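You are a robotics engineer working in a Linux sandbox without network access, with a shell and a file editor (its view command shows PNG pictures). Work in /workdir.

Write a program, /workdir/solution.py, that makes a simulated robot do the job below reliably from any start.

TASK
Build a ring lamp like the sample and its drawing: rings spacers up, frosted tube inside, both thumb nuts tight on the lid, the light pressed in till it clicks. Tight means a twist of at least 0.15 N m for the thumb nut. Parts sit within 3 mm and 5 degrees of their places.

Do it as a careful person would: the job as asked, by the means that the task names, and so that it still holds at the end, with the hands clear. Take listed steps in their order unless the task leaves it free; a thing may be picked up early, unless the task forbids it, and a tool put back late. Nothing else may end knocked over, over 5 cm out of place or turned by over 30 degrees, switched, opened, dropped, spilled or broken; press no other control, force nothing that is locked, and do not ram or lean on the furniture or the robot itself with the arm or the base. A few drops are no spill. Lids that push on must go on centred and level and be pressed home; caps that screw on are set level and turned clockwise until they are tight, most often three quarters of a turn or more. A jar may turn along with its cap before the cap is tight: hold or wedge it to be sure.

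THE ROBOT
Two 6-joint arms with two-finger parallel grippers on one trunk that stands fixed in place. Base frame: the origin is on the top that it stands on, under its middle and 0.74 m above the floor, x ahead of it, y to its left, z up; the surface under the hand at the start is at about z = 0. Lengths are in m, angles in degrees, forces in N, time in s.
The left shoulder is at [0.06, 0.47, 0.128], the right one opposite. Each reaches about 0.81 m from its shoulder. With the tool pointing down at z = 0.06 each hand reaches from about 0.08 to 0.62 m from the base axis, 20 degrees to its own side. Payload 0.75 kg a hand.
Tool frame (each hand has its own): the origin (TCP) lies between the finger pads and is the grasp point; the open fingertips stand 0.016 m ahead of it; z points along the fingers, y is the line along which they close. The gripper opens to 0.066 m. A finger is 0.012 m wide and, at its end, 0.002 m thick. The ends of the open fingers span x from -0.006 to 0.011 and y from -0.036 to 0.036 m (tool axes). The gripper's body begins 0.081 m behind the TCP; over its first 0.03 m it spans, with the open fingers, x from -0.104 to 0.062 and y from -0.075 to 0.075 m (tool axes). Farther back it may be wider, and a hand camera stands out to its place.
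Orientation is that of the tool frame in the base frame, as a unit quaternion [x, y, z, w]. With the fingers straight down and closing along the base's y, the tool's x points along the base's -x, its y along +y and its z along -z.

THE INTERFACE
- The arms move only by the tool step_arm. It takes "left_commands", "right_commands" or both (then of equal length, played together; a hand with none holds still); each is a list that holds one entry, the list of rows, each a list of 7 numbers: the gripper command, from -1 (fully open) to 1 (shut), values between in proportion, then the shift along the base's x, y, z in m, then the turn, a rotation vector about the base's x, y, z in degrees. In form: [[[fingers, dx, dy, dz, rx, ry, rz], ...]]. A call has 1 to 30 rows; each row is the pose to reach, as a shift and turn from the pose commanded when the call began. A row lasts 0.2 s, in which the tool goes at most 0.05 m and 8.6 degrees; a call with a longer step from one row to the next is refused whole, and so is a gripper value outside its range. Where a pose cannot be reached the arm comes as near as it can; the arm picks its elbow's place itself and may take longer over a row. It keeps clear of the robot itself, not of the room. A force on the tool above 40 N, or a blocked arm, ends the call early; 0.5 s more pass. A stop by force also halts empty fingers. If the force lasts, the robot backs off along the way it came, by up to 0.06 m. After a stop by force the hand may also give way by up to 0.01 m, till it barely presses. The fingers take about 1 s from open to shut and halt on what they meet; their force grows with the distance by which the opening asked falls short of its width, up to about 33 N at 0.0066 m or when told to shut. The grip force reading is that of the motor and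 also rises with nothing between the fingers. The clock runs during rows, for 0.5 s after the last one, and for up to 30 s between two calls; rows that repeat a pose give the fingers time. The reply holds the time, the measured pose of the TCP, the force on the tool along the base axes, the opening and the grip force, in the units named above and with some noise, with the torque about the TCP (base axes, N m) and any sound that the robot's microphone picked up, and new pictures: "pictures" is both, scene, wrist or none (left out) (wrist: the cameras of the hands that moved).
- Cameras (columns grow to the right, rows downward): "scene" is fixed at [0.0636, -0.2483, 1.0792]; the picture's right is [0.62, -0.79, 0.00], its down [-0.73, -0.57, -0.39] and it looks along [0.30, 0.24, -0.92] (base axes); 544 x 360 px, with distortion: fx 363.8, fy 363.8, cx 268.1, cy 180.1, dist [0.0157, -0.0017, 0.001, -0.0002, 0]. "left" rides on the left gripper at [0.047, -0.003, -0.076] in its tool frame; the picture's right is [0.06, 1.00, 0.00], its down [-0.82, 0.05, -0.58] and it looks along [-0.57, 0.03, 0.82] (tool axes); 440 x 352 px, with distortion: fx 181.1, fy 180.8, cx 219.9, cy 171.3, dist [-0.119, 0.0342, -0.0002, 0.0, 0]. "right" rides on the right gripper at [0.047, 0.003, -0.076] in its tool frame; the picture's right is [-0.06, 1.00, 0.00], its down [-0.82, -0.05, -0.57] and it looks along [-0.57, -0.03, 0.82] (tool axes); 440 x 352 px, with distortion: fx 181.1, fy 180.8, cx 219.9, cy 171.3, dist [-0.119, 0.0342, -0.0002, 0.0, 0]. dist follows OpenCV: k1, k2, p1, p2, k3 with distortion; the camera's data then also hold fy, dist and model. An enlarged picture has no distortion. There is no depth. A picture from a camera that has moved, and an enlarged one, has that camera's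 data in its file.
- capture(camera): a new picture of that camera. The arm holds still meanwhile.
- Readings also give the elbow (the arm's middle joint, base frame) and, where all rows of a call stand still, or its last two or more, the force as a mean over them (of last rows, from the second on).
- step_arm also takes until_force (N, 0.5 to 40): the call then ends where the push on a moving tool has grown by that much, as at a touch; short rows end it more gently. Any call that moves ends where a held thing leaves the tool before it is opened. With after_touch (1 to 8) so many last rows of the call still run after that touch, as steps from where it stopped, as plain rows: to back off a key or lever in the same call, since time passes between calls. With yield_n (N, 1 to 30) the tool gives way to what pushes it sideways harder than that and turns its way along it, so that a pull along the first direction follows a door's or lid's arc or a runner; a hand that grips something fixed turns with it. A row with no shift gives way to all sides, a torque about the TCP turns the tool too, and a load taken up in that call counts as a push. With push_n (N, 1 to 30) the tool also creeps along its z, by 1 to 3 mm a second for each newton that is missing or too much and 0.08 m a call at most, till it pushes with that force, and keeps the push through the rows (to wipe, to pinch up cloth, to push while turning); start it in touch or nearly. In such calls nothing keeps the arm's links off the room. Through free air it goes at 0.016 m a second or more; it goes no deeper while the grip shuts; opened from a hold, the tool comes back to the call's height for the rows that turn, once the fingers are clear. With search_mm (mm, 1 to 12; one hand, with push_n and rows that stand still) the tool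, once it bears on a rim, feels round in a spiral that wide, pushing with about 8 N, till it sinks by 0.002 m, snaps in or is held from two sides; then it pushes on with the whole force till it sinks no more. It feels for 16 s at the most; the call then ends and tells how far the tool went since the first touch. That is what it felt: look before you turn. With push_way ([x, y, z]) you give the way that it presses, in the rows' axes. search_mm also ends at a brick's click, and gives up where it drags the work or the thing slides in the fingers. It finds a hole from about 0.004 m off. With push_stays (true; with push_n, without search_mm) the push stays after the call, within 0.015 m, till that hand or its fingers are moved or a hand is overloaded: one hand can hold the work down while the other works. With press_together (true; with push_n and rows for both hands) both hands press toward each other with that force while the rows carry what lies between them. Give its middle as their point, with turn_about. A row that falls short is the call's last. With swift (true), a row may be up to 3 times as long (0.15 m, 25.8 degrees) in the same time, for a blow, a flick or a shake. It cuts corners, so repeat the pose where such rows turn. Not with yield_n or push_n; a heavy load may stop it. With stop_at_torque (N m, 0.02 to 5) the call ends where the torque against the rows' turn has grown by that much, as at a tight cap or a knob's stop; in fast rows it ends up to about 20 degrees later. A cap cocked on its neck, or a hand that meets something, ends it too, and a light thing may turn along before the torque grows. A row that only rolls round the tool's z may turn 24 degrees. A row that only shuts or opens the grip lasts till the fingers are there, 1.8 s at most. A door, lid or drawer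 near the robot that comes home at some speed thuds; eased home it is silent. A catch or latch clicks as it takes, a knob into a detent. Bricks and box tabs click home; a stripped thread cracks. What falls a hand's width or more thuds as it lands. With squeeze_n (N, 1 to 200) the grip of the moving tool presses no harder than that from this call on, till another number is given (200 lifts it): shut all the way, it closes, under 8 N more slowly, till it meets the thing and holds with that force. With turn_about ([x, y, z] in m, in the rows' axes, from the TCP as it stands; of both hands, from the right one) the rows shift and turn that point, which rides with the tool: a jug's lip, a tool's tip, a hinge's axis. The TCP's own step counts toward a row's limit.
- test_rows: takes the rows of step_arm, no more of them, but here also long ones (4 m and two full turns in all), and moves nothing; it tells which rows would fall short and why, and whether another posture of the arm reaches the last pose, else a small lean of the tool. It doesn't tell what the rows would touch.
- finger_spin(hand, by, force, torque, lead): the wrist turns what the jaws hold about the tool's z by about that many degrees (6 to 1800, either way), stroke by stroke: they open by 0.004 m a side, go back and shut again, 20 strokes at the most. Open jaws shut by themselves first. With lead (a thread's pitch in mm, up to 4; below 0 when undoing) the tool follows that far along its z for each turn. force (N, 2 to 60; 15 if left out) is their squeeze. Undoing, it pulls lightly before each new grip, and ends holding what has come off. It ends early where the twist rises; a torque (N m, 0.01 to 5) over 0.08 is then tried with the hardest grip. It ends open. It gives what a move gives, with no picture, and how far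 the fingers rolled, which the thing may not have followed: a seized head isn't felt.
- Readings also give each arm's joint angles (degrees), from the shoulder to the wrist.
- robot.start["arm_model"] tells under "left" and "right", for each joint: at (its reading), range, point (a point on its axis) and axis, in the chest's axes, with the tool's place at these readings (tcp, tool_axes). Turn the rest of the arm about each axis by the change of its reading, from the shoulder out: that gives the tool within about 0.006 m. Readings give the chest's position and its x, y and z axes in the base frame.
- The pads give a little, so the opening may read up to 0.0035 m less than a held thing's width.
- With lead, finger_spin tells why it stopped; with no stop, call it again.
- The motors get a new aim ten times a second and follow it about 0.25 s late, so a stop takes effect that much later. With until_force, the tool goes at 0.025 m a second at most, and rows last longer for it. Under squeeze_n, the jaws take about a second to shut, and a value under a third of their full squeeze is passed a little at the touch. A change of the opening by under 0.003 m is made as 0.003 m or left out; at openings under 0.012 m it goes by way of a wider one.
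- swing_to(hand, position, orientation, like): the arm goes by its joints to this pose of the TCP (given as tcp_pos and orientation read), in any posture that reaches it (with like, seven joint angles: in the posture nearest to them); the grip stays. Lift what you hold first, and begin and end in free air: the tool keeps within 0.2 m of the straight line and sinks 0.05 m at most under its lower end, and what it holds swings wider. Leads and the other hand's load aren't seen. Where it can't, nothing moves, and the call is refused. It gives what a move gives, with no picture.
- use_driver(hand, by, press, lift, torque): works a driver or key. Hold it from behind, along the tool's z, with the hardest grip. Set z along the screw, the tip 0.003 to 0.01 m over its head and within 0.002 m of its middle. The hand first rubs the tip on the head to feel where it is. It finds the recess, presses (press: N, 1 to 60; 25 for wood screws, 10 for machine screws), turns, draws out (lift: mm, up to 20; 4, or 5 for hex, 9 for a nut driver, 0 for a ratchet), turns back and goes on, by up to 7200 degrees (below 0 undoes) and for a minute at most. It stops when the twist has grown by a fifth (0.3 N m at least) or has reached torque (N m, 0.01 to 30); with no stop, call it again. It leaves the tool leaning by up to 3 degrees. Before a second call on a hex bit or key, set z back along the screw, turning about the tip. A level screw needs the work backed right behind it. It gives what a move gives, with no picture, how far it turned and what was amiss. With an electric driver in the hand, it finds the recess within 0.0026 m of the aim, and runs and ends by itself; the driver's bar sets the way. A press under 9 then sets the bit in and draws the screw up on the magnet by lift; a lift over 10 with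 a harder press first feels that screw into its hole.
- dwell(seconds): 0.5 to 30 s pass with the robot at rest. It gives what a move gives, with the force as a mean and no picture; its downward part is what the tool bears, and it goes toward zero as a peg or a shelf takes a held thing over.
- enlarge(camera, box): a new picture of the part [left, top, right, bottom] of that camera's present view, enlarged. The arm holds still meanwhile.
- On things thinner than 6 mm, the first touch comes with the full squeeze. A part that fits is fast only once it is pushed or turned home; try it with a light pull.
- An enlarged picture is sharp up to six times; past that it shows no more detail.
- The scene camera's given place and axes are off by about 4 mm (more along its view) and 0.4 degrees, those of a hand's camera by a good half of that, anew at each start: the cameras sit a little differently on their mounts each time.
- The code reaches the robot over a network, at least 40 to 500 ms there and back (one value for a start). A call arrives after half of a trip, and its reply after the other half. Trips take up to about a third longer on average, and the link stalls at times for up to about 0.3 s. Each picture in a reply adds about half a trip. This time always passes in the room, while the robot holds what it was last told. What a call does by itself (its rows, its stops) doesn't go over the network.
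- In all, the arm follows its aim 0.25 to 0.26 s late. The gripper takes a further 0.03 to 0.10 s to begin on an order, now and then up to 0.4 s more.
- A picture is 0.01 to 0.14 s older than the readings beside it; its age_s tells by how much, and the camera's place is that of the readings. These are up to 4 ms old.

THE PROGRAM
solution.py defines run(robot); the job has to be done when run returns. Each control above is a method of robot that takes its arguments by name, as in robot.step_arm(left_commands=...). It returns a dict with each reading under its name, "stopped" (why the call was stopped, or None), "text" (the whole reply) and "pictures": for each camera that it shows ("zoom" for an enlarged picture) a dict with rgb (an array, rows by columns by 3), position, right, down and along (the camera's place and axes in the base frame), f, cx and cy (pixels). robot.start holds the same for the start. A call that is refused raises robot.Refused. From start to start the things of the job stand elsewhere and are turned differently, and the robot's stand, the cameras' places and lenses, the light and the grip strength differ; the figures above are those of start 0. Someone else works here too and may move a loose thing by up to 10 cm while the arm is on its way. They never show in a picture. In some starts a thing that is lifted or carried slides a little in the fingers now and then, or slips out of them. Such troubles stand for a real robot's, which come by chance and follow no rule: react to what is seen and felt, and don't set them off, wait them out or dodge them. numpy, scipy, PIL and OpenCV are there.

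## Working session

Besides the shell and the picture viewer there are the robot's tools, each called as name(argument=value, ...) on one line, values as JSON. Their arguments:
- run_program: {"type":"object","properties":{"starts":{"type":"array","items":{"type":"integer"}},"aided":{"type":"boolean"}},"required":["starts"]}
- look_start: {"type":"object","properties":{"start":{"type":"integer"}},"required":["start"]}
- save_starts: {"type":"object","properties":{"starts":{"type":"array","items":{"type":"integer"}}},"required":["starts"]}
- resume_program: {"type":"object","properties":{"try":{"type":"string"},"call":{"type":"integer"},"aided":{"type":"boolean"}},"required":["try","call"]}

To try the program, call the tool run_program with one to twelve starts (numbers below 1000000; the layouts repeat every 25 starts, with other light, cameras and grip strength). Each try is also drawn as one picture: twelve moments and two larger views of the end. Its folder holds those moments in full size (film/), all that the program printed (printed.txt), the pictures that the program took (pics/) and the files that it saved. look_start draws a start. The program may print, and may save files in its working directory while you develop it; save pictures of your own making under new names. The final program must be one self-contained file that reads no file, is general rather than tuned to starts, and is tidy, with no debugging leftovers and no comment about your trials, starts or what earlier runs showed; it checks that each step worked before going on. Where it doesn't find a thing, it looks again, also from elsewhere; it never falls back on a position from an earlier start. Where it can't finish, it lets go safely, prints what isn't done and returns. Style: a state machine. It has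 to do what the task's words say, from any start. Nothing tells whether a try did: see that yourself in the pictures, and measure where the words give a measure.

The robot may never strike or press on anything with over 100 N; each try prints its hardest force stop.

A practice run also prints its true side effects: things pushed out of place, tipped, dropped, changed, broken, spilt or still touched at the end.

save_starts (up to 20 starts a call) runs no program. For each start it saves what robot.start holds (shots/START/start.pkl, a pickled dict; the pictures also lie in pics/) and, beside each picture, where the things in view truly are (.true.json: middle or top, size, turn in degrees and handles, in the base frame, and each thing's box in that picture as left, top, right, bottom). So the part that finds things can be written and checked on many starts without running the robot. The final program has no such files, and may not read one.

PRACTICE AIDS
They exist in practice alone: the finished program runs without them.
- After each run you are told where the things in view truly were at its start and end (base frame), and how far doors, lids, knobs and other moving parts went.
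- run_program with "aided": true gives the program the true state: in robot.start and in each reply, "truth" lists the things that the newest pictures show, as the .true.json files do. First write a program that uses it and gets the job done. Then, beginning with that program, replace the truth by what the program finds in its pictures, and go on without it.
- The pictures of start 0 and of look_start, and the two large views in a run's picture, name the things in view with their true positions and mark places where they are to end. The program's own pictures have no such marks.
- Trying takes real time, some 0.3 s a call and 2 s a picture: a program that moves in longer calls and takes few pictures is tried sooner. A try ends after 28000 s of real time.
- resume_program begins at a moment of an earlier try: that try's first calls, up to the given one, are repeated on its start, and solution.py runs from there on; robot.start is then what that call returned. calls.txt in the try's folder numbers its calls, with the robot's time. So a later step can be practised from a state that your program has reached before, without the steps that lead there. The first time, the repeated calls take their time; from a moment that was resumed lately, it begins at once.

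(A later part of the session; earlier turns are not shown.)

View /workdir/out/z.png

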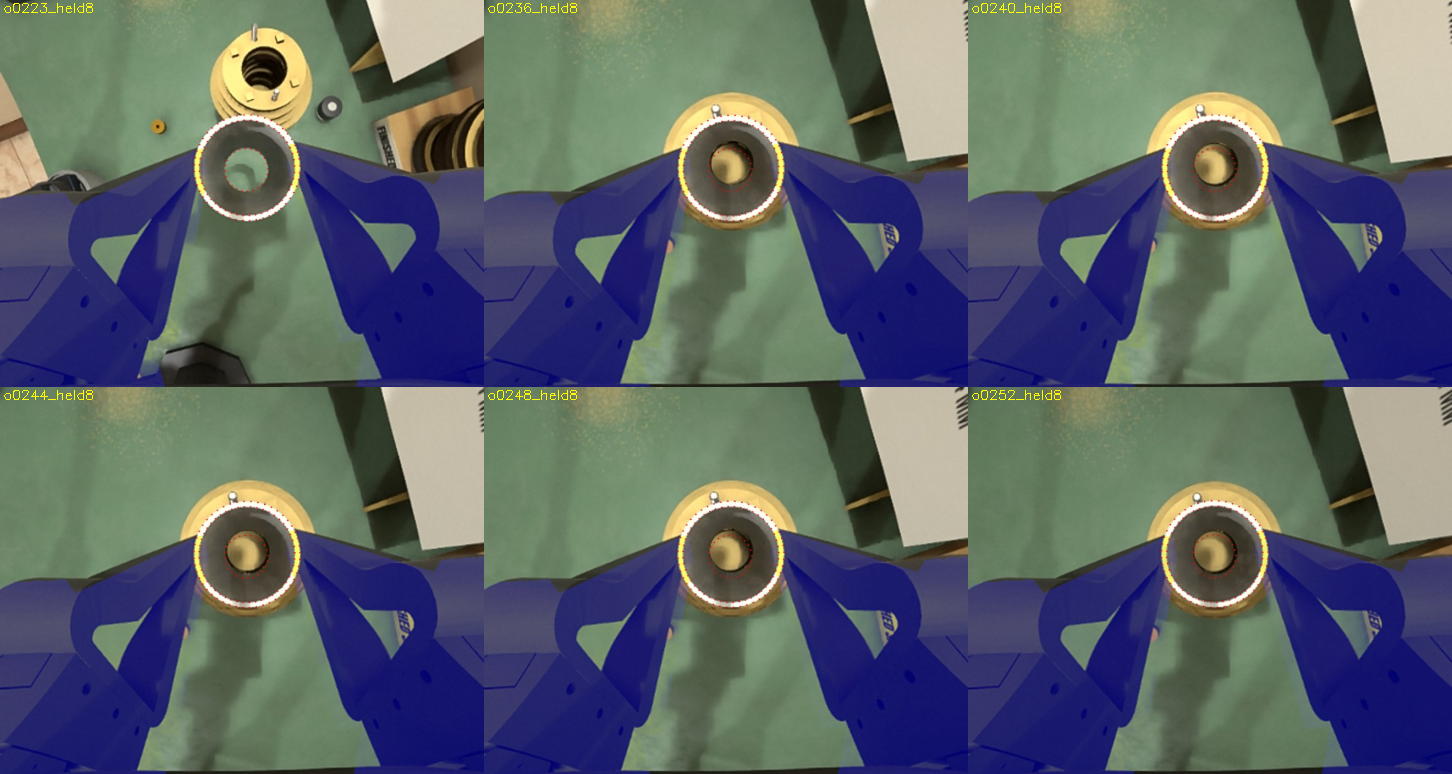

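```bash
cd /workdir && ls && wc -l src/*.py dev/*.py && cat src/p1_base.py
```

```text
__pycache__
dev
mk.sh
out
pics
runs
shots
solution.py
src
start0
   209 src/p1_base.py
   458 src/p2_vision.py
   146 src/p3_arm.py
   250 src/p4_plan.py
   266 src/p5_job.py
     9 dev/a2.py
    11 dev/a3.py
    24 dev/a4.py
    13 dev/a5.py
    13 dev/a6.py
    11 dev/a7.py
    30 dev/a8.py
    55 dev/ba.py
    13 dev/col.py
    66 dev/common.py
    43 dev/design.py
    19 dev/e1.py
    25 dev/e10.py
    32 dev/e2.py
    14 dev/e3.py
    16 dev/e4.py
    28 dev/e5.py
    15 dev/e6.py
    19 dev/e7.py
    23 dev/e8.py
    30 dev/e9.py
    26 dev/fit1.py
    39 dev/fit2.py
    28 dev/fit3.py
    15 dev/fm.py
    10 dev/fric.py
    12 dev/layouts.py
    14 dev/lib.py
    17 dev/m1.py
    23 dev/m2.py
    11 dev/m3.py
    15 dev/m4.py
    12 dev/mont.py
     1 dev/r.py
    10 dev/survey.py
    24 dev/t1.py
     9 dev/t2.py
    19 dev/tb.py
     9 dev/tc.py
    15 dev/tc2.py
    22 dev/tp.py
    79 dev/vis0.py
    19 dev/wrap.py
    66 dev/x1.py
    35 dev/x2.py
  2368 total
"""Builds the ring lamp: eight rings, the tube, the lid, two thumb nuts and the light.

The hands lie degrees away from where their motors read them, so the program
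first learns each arm's errors from the rings on the mat. After that every
part is found, picked up, measured in the hand and set in place by sight.
Lengths are in metres; angles are in radians unless a name says otherwise.
"""
import itertools
from dataclasses import dataclass

import cv2
import numpy as np
from scipy import ndimage
from scipy.spatial import ConvexHull, cKDTree
from scipy.spatial.transform import Rotation

# The parts.
RING_RADIUS = {"small": 0.04685, "medium": 0.05382, "large": 0.0608, "widest": 0.0678}
PLATE_RADIUS = {**RING_RADIUS, "lid": 0.04685}
RING_ORDER = ["small", "medium", "large", "widest", "widest", "large", "medium", "small"]
RING_BORE, LID_BORE = 0.02585, 0.01375
PLATE_THICKNESS, RING_PITCH = 0.009, 0.014
HOLE_RADIUS, ROD_RADIUS, ROD_OFFSET = 0.0033, 0.003, 0.036
BASE_RADIUS, BASE_TOP, ROD_TOP = 0.05585, 0.026, 0.156
TUBE_RADIUS, TUBE_BORE, TUBE_LENGTH = 0.0239, 0.0215, 0.110
NUT_RADIUS, NUT_HEIGHT = 0.0118, 0.016
LIGHT_RADIUS, LIGHT_SPOT, LIGHT_HEAD, LIGHT_HEIGHT = 0.018, 0.007, 0.020, 0.036
RADIUS = {**PLATE_RADIUS, "base": BASE_RADIUS, "tube": TUBE_RADIUS, "nut": NUT_RADIUS, "light": LIGHT_RADIUS}
HEIGHT = {**dict.fromkeys(PLATE_RADIUS, PLATE_THICKNESS),
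          "base": BASE_TOP, "tube": TUBE_LENGTH, "nut": NUT_HEIGHT, "light": LIGHT_HEIGHT}

# The robot.
HANDS = ("left", "right")
JOINTS = [0, 1, 3, 4, 5, 6]
FULL_OPENING, FINGERTIP, WRIST = 0.066, 0.016, 0.2
UP = np.array([0.0, 0.0, 1.0])
DOWN = np.diag([-1.0, 1.0, -1.0])
DEG = np.pi / 180


# ------------------------------------------------------------------ geometry

def turn(vector):
    return cv2.Rodrigues(np.asarray(vector, float))[0]


def turn_vector(matrix):
    return Rotation.from_matrix(matrix).as_rotvec()


def cross(a, b):
    return a[..., [1, 2, 0]] * b[..., [2, 0, 1]] - a[..., [2, 0, 1]] * b[..., [1, 2, 0]]


def unit(vectors):
    return vectors / (np.linalg.norm(vectors, axis=-1, keepdims=True) + 1e-12)


def heading(angle):
    return np.array([np.cos(angle), np.sin(angle), 0.0])


class Pose:
    """A place and a set of axes."""

    def __init__(self, p=(0, 0, 0), R=None):
        self.p = np.array(p, float)
        self.R = np.eye(3) if R is None else R

    def __matmul__(self, other):
        return Pose(self.p + self.R @ other.p, self.R @ other.R)

    def inverse(self):
        return Pose(-self.R.T @ self.p, self.R.T)

    def place(self, points):
        return np.asarray(points) @ self.R.T + self.p

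    def shifted(self, shift):
        return Pose(self.p + shift, self.R)

    def nudged(self, twist):
        return Pose(self.p + twist[:3], turn(twist[3:6]) @ self.R)

    def twist_to(self, other):
        return np.r_[other.p - self.p, turn_vector(other.R @ self.R.T)]

    @property
    def yaw(self):
        return np.arctan2(self.R[1, 0], self.R[0, 0])

    @property
    def tilt(self):
        return np.arccos(np.clip(abs(self.R[2, 2]), 0, 1))


def level(x, y, z, yaw=0.0):
    return Pose((x, y, z), turn(yaw * UP))


def apart(a, b):
    """The level distance between two points."""
    return np.hypot(a[0] - b[0], a[1] - b[1])


# ---------------------------------------------------------------- kinematics

class Chain:
    """One arm's kinematics: as its motors read it, and as it really stands."""

    OFFSET, GAIN, FLEX = slice(0, 6), slice(6, 12), slice(12, 18)
    FOOT, MOUNT, BLOOM = slice(18, 24), slice(24, 30), 30
    SPREAD = np.r_[np.array([2, 1, 1, 4, 2, 4]) * DEG, np.full(6, 0.002),
                   np.array([0.01, 0.03, 0.12, 0.3, 0.3, 0.3]) * DEG,
                   0.005, 0.005, 0.002, 0.5 * DEG, 0.5 * DEG, 0.01 * DEG,
                   np.full(3, 0.002), np.full(3, 0.25 * DEG), 0.5]
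    MARGINS = np.array([(3, -3), (3, -3), (20, -3), (3, -3), (3, -3), (3, -3)]) * DEG
    LINK_MASS = np.array([0.8, 0.32, 0.41, 0.115, 0.6])

    def __init__(self, start, hand):
        model, chest = start["arm_model"][hand], np.array(start["chest position"])
        self.home = np.array(model["at"])[JOINTS] * DEG
        self.limits = np.array(model["range"])[JOINTS] * DEG
        self.points = np.array(model["point"])[JOINTS] + chest
        self.axes = unit(np.array(model["axis"])[JOINTS])
        self.tool = Pose(model["tcp"] + chest,
                         Rotation.from_matrix(np.transpose(model["tool_axes"])).as_matrix())
        self.mount = self.tool.inverse() @ stated_pose(start["pictures"][hand])
        self.shoulder = self.points[1]
        self.errors = np.zeros(len(self.SPREAD))

    def frames(self, q):
        """The tool's pose, and a point on each joint's axis with its direction."""
        R, t = np.eye(3), np.zeros(3)
        points, axes = np.empty((6, 3)), np.empty((6, 3))
        for i in range(6):
            points[i], axes[i] = R @ self.points[i] + t, R @ self.axes[i]
            R = R @ turn(self.axes[i] * (q[i] - self.home[i]))
            t = points[i] - R @ self.points[i]
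        return Pose(t, R) @ self.tool, points, axes

    def nominal(self, q):
        return self.frames(q)[0]

    def jacobian(self, q):
        tool, points, axes = self.frames(q)
        return np.vstack([cross(axes, tool.p - points).T, axes.T])

    def load(self, q):
        """The torque of the arm's own weight on each joint."""
        tool, at, axes = self.frames(q)
        centres = np.array([0.3 * at[1] + 0.7 * at[2], 0.65 * at[2] + 0.35 * at[4],
                            0.18 * at[2] + 0.82 * at[4], tool.place((0, 0, -0.154)),
                            tool.place((-0.022, 0, -0.105))])
        levers = cross(centres[None] - at[:, None], -9.81 * UP)
        carried = np.triu(np.ones((6, 6)))[:, 1:] * self.LINK_MASS
        return np.einsum("jk,jkd,jd->j", carried, levers, axes)

    def actual(self, q, errors=None, load=None):
        e = self.errors if errors is None else errors
        load = self.load(q) if load is None else load
        tool = self.nominal(q + e[self.OFFSET] + e[self.GAIN] * (q - self.home) + e[self.FLEX] * load)
        return Pose(self.shoulder).nudged(e[self.FOOT]) @ tool.shifted(-self.shoulder)

    def lens(self, errors=None):
        """The hand camera's real pose on the tool."""
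        return self.mount.nudged((self.errors if errors is None else errors)[self.MOUNT])

    def solve(self, target, seed, forward=None, bounded=True):
        """Joint angles that bring the tool to the target or near it, and how far off it stays."""
        forward = forward or self.actual
        weight = np.array([1, 1, 1, 0.2, 0.2, 0.2])
        low, high = (self.limits + bounded * self.MARGINS).T
        q = np.array(seed, float)
        for _ in range(25):
            miss = forward(q).twist_to(target) * weight
            if np.linalg.norm(miss) < 1e-5:
                break
            J = self.jacobian(q) * weight[:, None]
            step = np.linalg.solve(J.T @ J + 1e-6 * np.eye(6), J.T @ miss)
            q = np.clip(q + step * min(1, 0.5 / np.abs(step).max()), low, high)
        return q, np.linalg.norm(miss)

    def first_guess(self, target):
        """Rough elbow-up joint angles for a pose of the tool."""
        wrist = target.place((0, 0, -WRIST)) - self.shoulder
        q = np.array([self.axes[0][2] * np.arctan2(wrist[1], wrist[0]), 0, 1.4, 0, 1.6, 0])
        tool, _, axes = self.frames(q)
        q[5] = np.arctan2(axes[5] @ cross(tool.R[:, 1], target.R[:, 1]), tool.R[:, 1] @ target.R[:, 1])
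        return q

    def joints_for(self, target):
        """The elbow-up joint angles for a target, or None where it is out of reach."""
        if not 0.2 < np.linalg.norm(target.place((0, 0, -WRIST)) - self.shoulder) < 0.61:
            return None
        q, miss = self.solve(target, self.first_guess(target))
        return q if miss < 1e-4 else None

    def joints_at(self, picture, seed=None):
        """The joint readings at which a picture of this hand's camera was taken."""
        tool = stated_pose(picture) @ self.mount.inverse()
        return self.solve(tool, self.first_guess(tool) if seed is None else seed, self.nominal, False)[0]


def stated_pose(picture):
    axes = np.transpose([picture["right"], picture["down"], picture["along"]])
    return Pose(picture["position"], Rotation.from_matrix(axes).as_matrix())
```

```bash
cd /workdir && cat src/p2_vision.py
```

```text
# ------------------------------------------------------------------ pictures

MAT_COLOUR = np.array([0.835, 1.0, 0.78])


def loft(*sections):
    """The corners of a convex body, from sections given as (z, x span, y span)."""
    return np.array([(x, y, z) for z, xs, ys in sections for x in xs for y in ys])


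FINGER_PARTS = [loft((0.0175, (-0.007, 0.007), (-0.001, 0.003)), (-0.06, (-0.022, 0.0235), (0.001, 0.026))),
                loft((-0.045, (-0.02, 0.026), (0.018, 0.045)), (-0.07, (-0.02, 0.026), (0.001, 0.045)))]


def white_balance(rgb):
    """Gains for the three colours that give the mat its usual hue."""
    pixels = cv2.blur(rgb, (3, 3)).reshape(-1, 3).astype(float)
    mat = pixels[(pixels[:, 1] > pixels[:, 0] + 5) & (pixels[:, 1] > np.maximum(pixels[:, 2], 45))]
    if len(mat) < 2000:
        return np.ones(3)
    return MAT_COLOUR / np.median(mat / mat[:, 1:2], axis=0)


def ramp(values, low, high):
    return np.clip((values - low) / (high - low), 0, 1)


class View:
    """A picture with its lens, the pose it was taken from and what its colours suggest."""

    def __init__(self, picture, pose, gains):
        self.pose = pose
        self.focal = np.array([picture["f"], picture.get("fy", picture["f"])])
        self.centre = np.array([picture["cx"], picture["cy"]]) - 0.5
        self.distortion = np.array(picture.get("dist", np.zeros(5)), float)
        self.rgb = (picture["rgb"] * gains).astype(np.float32)
        self.size = np.array(self.rgb.shape[1::-1])
        self.clear = np.ones(self.rgb.shape[:2], np.float32)
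        self.bloom = 0.0
        self.layers = {}

    def layer(self, name):
        if name not in self.layers:
            r, g, b = cv2.split(cv2.GaussianBlur(self.rgb, (0, 0), 0.6))
            warm, blue = np.log((r + 4) / (g + 4)), np.log((b + 4) / (g + 4))
            green = ramp(-warm, 0.04, 0.11) * ramp(-blue, 0.04, 0.11) * ramp(blue, -0.6, -0.45)
            glow = r - 0.4 * g - 0.4 * b
            self.layers[name] = {
                "glow": lambda: glow,
                "blue": lambda: b,
                "dark": lambda: -g,
                "rim": lambda: ramp(b / np.maximum(cv2.morphologyEx(b, cv2.MORPH_OPEN, np.ones((7, 7))), 8), 1.05, 1.2)
                * ramp(blue, -0.33, -0.23) * (1 - green),
                "wood": lambda: ramp(warm - blue, 0.3, 0.45) * ramp(warm, -0.04, 0.03) * ramp(r, 45, 65) * ramp(
                    glow / np.maximum(cv2.dilate(glow, np.ones((5, 5))), 1), 0.35, 0.6),
                "mat": lambda: green,
                "brass": lambda: ramp(warm, -0.06, 0.0) * ramp(r, 50, 70) * np.maximum(
                    ramp(-blue, 0.4, 0.6), ramp(r, 215, 240)),
                "grey": lambda: (1 - green) * ramp(blue, -0.3, -0.2),
                "spot": lambda: ramp(r / np.maximum(cv2.morphologyEx(r, cv2.MORPH_OPEN, self.probe()), 8), 1.2, 1.45),
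            }[name]().astype(np.float32)
        return self.layers[name]

    def probe(self):
        """A patch somewhat wider than the pale spot on the light."""
        width = int(np.clip(0.02 * self.focal[0] / max(self.pose.p[2] - LIGHT_HEIGHT, 0.05), 5, 60)) | 1
        return np.ones((width, width), np.uint8)

    def project(self, points, pose=None):
        pose = pose or self.pose
        local = (np.asarray(points) - pose.p) @ pose.R
        flat = local[..., :2] / np.maximum(local[..., 2:], 0.2 * np.linalg.norm(local, axis=-1, keepdims=True))
        r2 = (flat ** 2).sum(-1, keepdims=True)
        k1, k2, p1, p2, k3 = self.distortion
        skew = 2 * flat.prod(-1, keepdims=True) * (p1, p2) + (r2 + 2 * flat ** 2) * (p2, p1)
        return (flat * (1 + r2 * (k1 + r2 * (k2 + r2 * k3))) + skew) * self.focal + self.centre

    def rays(self, pixels):
        matrix = np.array([[self.focal[0], 0, self.centre[0]], [0, self.focal[1], self.centre[1]], [0, 0, 1]])
        flat = cv2.undistortPoints(np.asarray(pixels, float).reshape(-1, 1, 2), matrix, self.distortion)[:, 0]
        return np.c_[flat, np.ones(len(flat))]

    def sample(self, image, pixels):
        return ndimage.map_coordinates(image, np.moveaxis(pixels[..., ::-1], -1, 0), order=1)

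    def hide(self, points):
        """Leave out the part of the picture that a convex thing covers."""
        hull = cv2.convexHull(np.clip(self.project(points), -9999, 9999).astype(np.int32))
        cv2.fillConvexPoly(self.clear, hull, 0.0)

    def hide_fingers(self, tool, opening):
        for part, side in itertools.product(FINGER_PARTS, (-1, 1)):
            self.hide(tool.place((part + (0, opening / 2, 0)) * (1, side, 1)))

    def trace(self, outline, pose, layer, reach):
        """Find the edges near an outline at which the layer falls off outward."""
        points, outward, along = pose.place(outline[0]), outline[1] @ pose.R.T, outline[2] @ pose.R.T
        pixels = self.project(points)
        normals = unit((self.project(points + 1e-4 * along) - pixels)[:, ::-1] * (1, -1))
        normals *= np.sign(((self.project(points + 1e-4 * outward) - pixels) * normals).sum(1))[:, None]
        steps = np.arange(-np.ceil(reach) - 1.5, np.ceil(reach) + 1.6, 0.5)
        lines = pixels[:, None] + normals[:, None] * steps[:, None]
        profile = self.sample(self.layer(layer), lines)
        drop, steps = profile[:, :-4] - profile[:, 4:], steps[2:-2]
        best = 1 + np.argmax((drop * np.exp(-0.3 * (steps / reach) ** 2))[:, 1:-1], axis=1)
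        before, peak, after = (drop[np.arange(len(best)), best + k] for k in (-1, 0, 1))
        offsets = steps[best] + 0.25 * np.clip((after - before) / np.maximum(2 * peak - before - after, 1e-6), -2, 2)
        seen = self.sample(self.clear, lines).min(axis=1) > 0.9
        found = seen & (peak > 9) & (peak >= np.maximum(before, after))
        return Edges(outline[0][found], (pixels + normals * offsets[:, None])[found], normals[found], seen.sum())


@dataclass
class Edges:
    """Points of an outline, and the picture's edges that were found for them."""
    points: np.ndarray
    pixels: np.ndarray
    normals: np.ndarray
    seen: int

    def misses(self, view, pose, camera=None):
        return ((view.project(pose.place(self.points), camera) - self.pixels) * self.normals).sum(1)


# ------------------------------------------------------------------ outlines

def circle(radius, count, centre=(0, 0, 0), hole=False):
    """An outline: points, the way out of the material at each, and the edge's direction."""
    angles = np.arange(count) * 2 * np.pi / count
    out = np.c_[np.cos(angles), np.sin(angles), np.zeros(count)]
    return np.array([centre + radius * out, -out if hole else out, cross(UP, out)])


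def joined(*outlines):
    return np.concatenate(outlines, axis=1)


def bore_of(kind):
    return LID_BORE if kind == "lid" else RING_BORE


def plate_outline(kind, holes=False):
    """The upper face of a ring or the lid. Its rod holes lie on the x axis."""
    parts = [circle(PLATE_RADIUS[kind], 72), circle(bore_of(kind), 48, hole=True)]
    if holes:
        parts += [circle(HOLE_RADIUS, 16, (side * ROD_OFFSET, 0, 0), hole=True) for side in (-1, 1)]
    return joined(*parts)


def rod_outline(camera, floor=0.0, inner=-1.0, outer=BASE_RADIUS):
    """The rods' sides, as far as a camera sees them against the plate at the height floor above the base."""
    heights = np.arange(floor + 0.003, ROD_TOP - BASE_TOP - 0.001, 0.0015)
    parts = []
    for rod, side in itertools.product((-1, 1), repeat=2):
        axis = heights[:, None] * UP + (rod * ROD_OFFSET, 0, 0)
        across = side * unit(cross(UP, axis - camera))
        points = axis + 1.1 * ROD_RADIUS * across
        behind = camera + (points - camera) * (camera[2] - floor) / np.maximum(camera[2] - points[:, 2:], 1e-3)
        radius = np.hypot(behind[:, 0], behind[:, 1])
        backed = (radius > inner + 0.004) & (radius < outer - 0.004)
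        parts.append(np.array([points, -across, 0 * points + UP])[:, backed])
    return joined(*parts)


def base_outline(camera):
    return joined(circle(BASE_RADIUS, 72), rod_outline(camera))


def drum_outline(camera, radius, height):
    """What a camera sees of the border of a cylinder whose top lies at the origin."""
    rim = circle(radius, 48)
    far = ((camera - rim[0]) * rim[1]).sum(1) < 0
    foot = rim[:, ~far] - np.array([height * UP, 0 * UP, 0 * UP])[:, None]
    if far.all():
        return rim
    depths = np.linspace(0.1, 0.9, int(height / 0.003))[:, None] * height * UP
    spread = np.arccos(radius / np.hypot(*camera[:2]))
    outs = [heading(np.arctan2(camera[1], camera[0]) + side * spread) for side in (-1, 1)]
    return joined(rim[:, far], foot, *[[radius * out - depths, 0 * depths + out, 0 * depths + UP] for out in outs])


def tube_outline(camera):
    return joined(drum_outline(camera, TUBE_RADIUS, TUBE_LENGTH), circle(TUBE_BORE, 48, hole=True))


def nut_outline(camera):
    return joined(drum_outline(camera, NUT_RADIUS, NUT_HEIGHT), circle(HOLE_RADIUS, 24, hole=True))


def light_outline(camera):
    head = drum_outline(camera + 0.001 * UP, LIGHT_RADIUS, LIGHT_HEAD - 0.001)
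    head[0] -= 0.001 * UP
    return joined(head, circle(LIGHT_SPOT, 32, hole=True))


def jacobian_of(function, count, step=1e-6):
    base = function(np.zeros(count))
    return base, np.transpose([(function(step * e) - base) / step for e in np.eye(count)])


@dataclass
class Fit:
    pose: Pose
    share: float
    count: int


def fit_pose(views, outline, pose, spread, layer="glow", reach=0.004):
    """Move a pose until its outline lies on the pictures' edges.

    spread tells how far it may go along and about the base axes; reach, how far
    from the outline the first edges are sought. The outline may be a function of
    the camera's place in the thing's own axes.
    """
    start, spread = pose, np.r_[spread, 0.3]
    for narrowing in (1, 0.6, 0.3, 0.15, 0.05, 0.05):
        traced = []
        for view in views:
            width = max(2.0, narrowing * reach * view.focal[0] / np.linalg.norm(view.pose.p - pose.p))
            shape = outline(pose.inverse().place(view.pose.p)) if callable(outline) else outline
            traced.append((view, view.trace(shape, pose, layer, width), width))
        scale = np.array([0.25 * width for _, edges, width in traced for _ in edges.points])
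        if len(scale) < 8:
            return Fit(pose, 0.0, 0)
        misses, J = jacobian_of(lambda x: np.concatenate(
            [e.misses(v, pose.nudged(x)) + v.bloom + x[6] for v, e, _ in traced]), 7)
        moved, step = np.r_[start.twist_to(pose), 0], np.zeros(7)
        for _ in range(5):
            weights = 1 / (1 + ((misses + J @ step) / scale) ** 2) ** 2 / scale ** 2
            step = -np.linalg.solve((J.T * weights) @ J + np.diag(spread ** -2),
                                    (J.T * weights) @ misses + moved / spread ** 2)
        pose = pose.nudged(step)
    good = int((np.abs(misses + J @ step) < 0.8).sum())
    return Fit(pose, good / max(1, sum(e.seen for _, e, _ in traced)), good)


FLAT = np.array([0.02, 0.02, 1e-6, 1e-6, 1e-6, 1e-6])
FLAT_TURNING = np.array([0.02, 0.02, 1e-6, 1e-6, 1e-6, 0.2])
FREE = np.array([0.02, 0.02, 0.02, 0.2, 0.2, 0.2])


def hole_yaw(views, pose):
    """The turn of a plate about its own axis that puts its rod holes on two dark spots."""
    angles = np.arange(180) * DEG
    ring = np.stack([ROD_OFFSET * np.c_[np.cos(angles + a), np.sin(angles + a), 0 * angles] for a in (0, np.pi)])
    spot, around = circle(0.55 * HOLE_RADIUS, 8)[0], circle(1.7 * HOLE_RADIUS, 12)[0]
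    total, weight = np.zeros((2, 180)), np.full((2, 180), 1e-6)
    for view in views:
        inner, outer = (view.project(pose.place(ring[:, :, None] + s)) for s in (spot, around))
        seen = view.sample(view.clear, outer).min(-1) > 0.9
        face = np.percentile(view.sample(view.layer("glow"), outer), 25, axis=-1)
        total += seen * (1 - np.percentile(view.sample(view.layer("glow"), inner), 80, axis=-1)
                         / np.maximum(face, 20)) * (face > 20)
        weight += seen
    score = ndimage.gaussian_filter1d((total / weight).sum(0), 1.5, mode="wrap")
    return angles[np.argmax(score)], score.max() / 2


def rod_yaw(views, pose):
    """The turn of the base that puts its rods on two dark lines."""
    def darkness(angle):
        turned, drops = pose @ level(0, 0, 0, angle), []
        for view in views:
            points, inward, _ = rod_outline(turned.inverse().place(view.pose.p))
            beside, on = (view.project(turned.place(points + k * ROD_RADIUS * inward)) for k in (-0.8, 1))
            drops.append((view.sample(view.layer("glow"), beside) - view.sample(view.layer("glow"), on))
                         * (view.sample(view.clear, on) > 0.9))
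        return np.concatenate(drops).sum()

    return max(np.arange(0, 180, 2) * DEG, key=darkness)


# ----------------------------------------------------------------- detection

CELL = 0.002
AREA = (0.04, 0.70, -0.66, 0.68)


def plate_zones(kind, top=PLATE_THICKNESS):
    inner, outer = bore_of(kind), PLATE_RADIUS[kind]
    return [("wood", False, top, 0, inner - 0.004), ("wood", True, top, inner + 0.002, inner + 0.008),
            ("wood", True, top, outer - 0.006, outer - 0.002), ("wood", False, top, outer + 0.002, outer + 0.006)]


# Each kind is a set of bands round its middle: (layer, expected there, height, inner radius, outer radius).
# The first band lies on the thing's top.
PATTERNS = {kind: plate_zones(kind) for kind in PLATE_RADIUS}
PATTERNS["base"] = [("wood", True, BASE_TOP, 0, 0.022), ("wood", True, BASE_TOP, 0.044, 0.053),
                    ("wood", False, BASE_TOP, 0.059, 0.065)]
PATTERNS["nut"] = [("brass", True, NUT_HEIGHT, 0.005, 0.0095), ("brass", False, NUT_HEIGHT, 0.016, 0.021),
                   ("mat", True, NUT_HEIGHT, 0.022, 0.03)]
PATTERNS["light"] = [("grey", True, LIGHT_HEIGHT, 0, 0.015), ("spot", True, LIGHT_HEIGHT, 0, 0.004),
                     ("spot", False, LIGHT_HEIGHT, 0.01, 0.014), ("mat", True, LIGHT_HEIGHT, 0.026, 0.036)]
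PATTERNS["tube"] = [("rim", True, TUBE_LENGTH, 0.0217, 0.0237), ("rim", False, TUBE_LENGTH, 0, 0.017),
                    ("grey", True, 0.09, 0, 0.018), ("grey", True, 0.03, 0, 0.018)]


def band(inner, outer):
    half = int(outer / CELL) + 1
    radius = np.hypot(*np.mgrid[-half:half + 1, -half:half + 1]) * CELL
    kernel = ((radius >= inner) & (radius <= outer)).astype(np.float32)
    return kernel / kernel.sum()


def top_view(views, layer, height, area):
    """A layer of the pictures laid on a level plane, and how well each cell was seen."""
    x, y = np.meshgrid(np.arange(area[0], area[1], CELL), np.arange(area[2], area[3], CELL), indexing="ij")
    cells = np.stack([x, y, np.full_like(x, height)], -1)
    total, weight = np.zeros(x.shape, np.float32), np.zeros(x.shape, np.float32)
    for view in views:
        pixels = view.project(cells).astype(np.float32)
        steep = unit(view.pose.p - cells)[..., 2]
        seen = cv2.remap(view.clear, pixels, None, cv2.INTER_LINEAR) * ramp(steep, 0.5, 1.0) ** 2
        total += seen * cv2.remap(view.layer(layer), pixels, None, cv2.INTER_LINEAR)
        weight += seen
    return total / np.maximum(weight, 1e-6), (weight > 0.003).astype(np.float32)


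def detect(views, kinds, area=AREA, least=0.6):
    """The things of these kinds in the pictures, best first, as (score, kind, pose of the top)."""
    maps, found = {}, []
    for kind in kinds:
        scores = []
        for layer, expected, height, inner, outer in PATTERNS[kind]:
            if (layer, height) not in maps:
                maps[layer, height] = top_view(views, layer, height, area)
            image, seen = maps[layer, height]
            cover = cv2.filter2D(seen, -1, band(inner, outer), borderType=cv2.BORDER_CONSTANT)
            mean = cv2.filter2D(image * seen, -1, band(inner, outer), borderType=cv2.BORDER_CONSTANT)
            mean /= np.maximum(cover, 1e-3)
            scores.append((mean if expected else 1 - mean) * (cover > 0.55))
        score = 0.7 * np.min(scores, axis=0) + 0.3 * np.mean(scores, axis=0)
        for i, j in np.argwhere((score > least) & (score == ndimage.maximum_filter(score, 9))):
            top = level(area[0] + i * CELL, area[2] + j * CELL, PATTERNS[kind][0][2])
            found.append((float(score[i, j]), kind, top))
    kept = []
    for candidate in sorted(found, key=lambda c: -c[0]):
        if all(apart(candidate[2].p, other[2].p) > 0.022 for other in kept):
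            kept.append(candidate)
    return kept


def around(point, radius):
    return point[0] - radius, point[0] + radius, point[1] - radius, point[1] + radius


# --------------------------------------------------------------- calibration

def levelled(view):
    """The camera's pose, tipped so that the rings' bores come out round and of the right size."""
    mask = (view.layer("wood") > 0.5).astype(np.uint8)
    contours, family = cv2.findContours(mask, cv2.RETR_CCOMP, cv2.CHAIN_APPROX_NONE)
    bores = [c[:, 0] for c, f in zip(contours, family[0] if contours else []) if f[3] >= 0 and len(c) > 40]
    bores = [view.rays(c[::len(c) // 20]) for c in bores if view.sample(view.clear, c).min() > 0.9]

    def score(pose):
        total = 0.0
        for rays in bores:
            rays = rays @ pose.R.T
            if unit(rays)[:, 2].max() > -0.4:
                continue
            points = rays[:, :2] / rays[:, 2:] * (PLATE_THICKNESS - pose.p[2])
            middle = np.linalg.lstsq(np.c_[2 * points, np.ones(len(points))], (points ** 2).sum(1), rcond=None)[0]
            misfit = np.mean((np.linalg.norm(points - middle[:2], axis=1) - RING_BORE - 0.0005) ** 2)
            total += 1 / (1 + misfit / 0.0012 ** 2)
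        return total

    best = view.pose
    for step, span in ((3 * DEG, 4), (DEG, 2), (0.3 * DEG, 2)):
        tips = itertools.product(np.arange(-span, span + 1) * step, repeat=2)
        best = max((best.nudged(np.array([0, 0, 0, a, b, 0])) for a, b in tips), key=score)
    return best


@dataclass
class Sighting:
    """A calibration picture: whose it is, the joint readings, and the edges of each landmark in it."""
    chain: Chain
    q: np.ndarray
    view: View
    edges: dict


def adjust(chains, sightings, landmarks, tolerance):
    """One step of fitting the arms' errors and the landmarks' places to all edges at once."""
    size = len(Chain.SPREAD)
    spread = np.r_[np.tile(Chain.SPREAD, len(chains)), np.full(2 * len(landmarks), 0.1)]
    H = np.diag(spread ** -2)
    g = np.r_[np.concatenate([c.errors for c in chains]), np.zeros(2 * len(landmarks))] / spread ** 2
    slack = np.diag(np.repeat([0.0002, 0.03 * DEG], 3) ** -2)
    for s in sightings:
        chain, load = s.chain, s.chain.load(s.q)
        camera = chain.actual(s.q) @ chain.lens()
        _, motion = jacobian_of(lambda e: camera.twist_to(
            chain.actual(s.q, chain.errors + e, load) @ chain.lens(chain.errors + e)), size)
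        first = size * chains.index(chain)
        local_H, local_g = np.zeros((len(g) + 6,) * 2), np.zeros(len(g) + 6)
        for index, edges in s.edges.items():
            misses, J = jacobian_of(lambda x: edges.misses(s.view, landmarks[index][1], camera.nudged(x)), 6)
            misses = misses + chain.errors[Chain.BLOOM]
            rows = np.zeros((len(misses), len(local_g)))
            rows[:, first:first + size], rows[:, first + Chain.BLOOM], rows[:, -6:] = J @ motion, 1, J
            column = size * len(chains) + 2 * index
            rows[:, column:column + 2] = -J[:, :2]
            weights = 1 / (1 + (misses / tolerance) ** 2) ** 2 / tolerance ** 2
            local_H += (rows.T * weights) @ rows
            local_g += (rows.T * weights) @ misses
        give = local_H[:-6, -6:] @ np.linalg.inv(local_H[-6:, -6:] + slack)
        H += local_H[:-6, :-6] - give @ local_H[-6:, :-6]
        g += local_g[:-6] - give @ local_g[-6:]
    step = -np.linalg.solve(H * np.outer(spread, spread), g * spread) * spread
    for k, chain in enumerate(chains):
        chain.errors = chain.errors + step[k * size:(k + 1) * size]
    for index, (_, pose) in enumerate(landmarks):
        pose.p[:2] += step[size * len(chains) + 2 * index:][:2]
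    for s in sightings:
        s.view.pose, s.view.bloom = s.chain.actual(s.q) @ s.chain.lens(), s.chain.errors[Chain.BLOOM]


def calibrate(chains, sightings):
    """Learn the arms' errors from pictures of the rings. Returns the share of edges that then fit."""
    bore = circle(RING_BORE, 48, hole=True)
    for rough in (True, False):
        landmarks = []
        for s in sightings:
            s.edges = {}
            if rough:
                s.view.pose = levelled(s.view)
            for _, kind, pose in detect([s.view], RING_RADIUS, around(s.view.pose.p, 0.4), 0.75):
                outline = bore if rough else plate_outline(kind)
                fit = fit_pose([s.view], outline, pose, FLAT)
                near = [i for i, (k, p) in enumerate(landmarks)
                        if apart(p.p, fit.pose.p) < (0.08 if k == kind else 0.045)]
                if fit.count > 20:
                    landmarks += [] if near else [(kind, fit.pose)]
                    s.edges[near[0] if near else len(landmarks) - 1] = s.view.trace(outline, fit.pose, "glow", 3)
        for tolerance in (40, 20, 10, 5, 3, 2, 1):
            adjust(chains, sightings, landmarks, tolerance)
    return refine(chains, sightings)


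def refine(chains, sightings):
    """Improve a rough calibration with all rings in all pictures."""
    landmarks = [(kind, pose) for _, kind, pose in detect([s.view for s in sightings], PLATE_RADIUS, least=0.75)]
    for reach, tolerance in ((4, 1.5), (3, 0.7), (2, 0.4), (2, 0.4)):
        for s in sightings:
            s.edges = {i: s.view.trace(plate_outline(kind), pose, "glow", reach)
                       for i, (kind, pose) in enumerate(landmarks) if unit(s.view.pose.p - pose.p)[2] > 0.55}
            s.edges = {i: e for i, e in s.edges.items() if len(e.points) > 30}
        adjust(chains, sightings, landmarks, tolerance)
    shares = []
    for chain in chains:
        misses = [e.misses(s.view, landmarks[i][1]) + s.view.bloom
                  for s in sightings if s.chain is chain for i, e in s.edges.items()]
        shares.append(np.mean(np.abs(np.concatenate(misses)) < 0.5) if len(misses) > 8 else 0.0)
    return min(shares)
```

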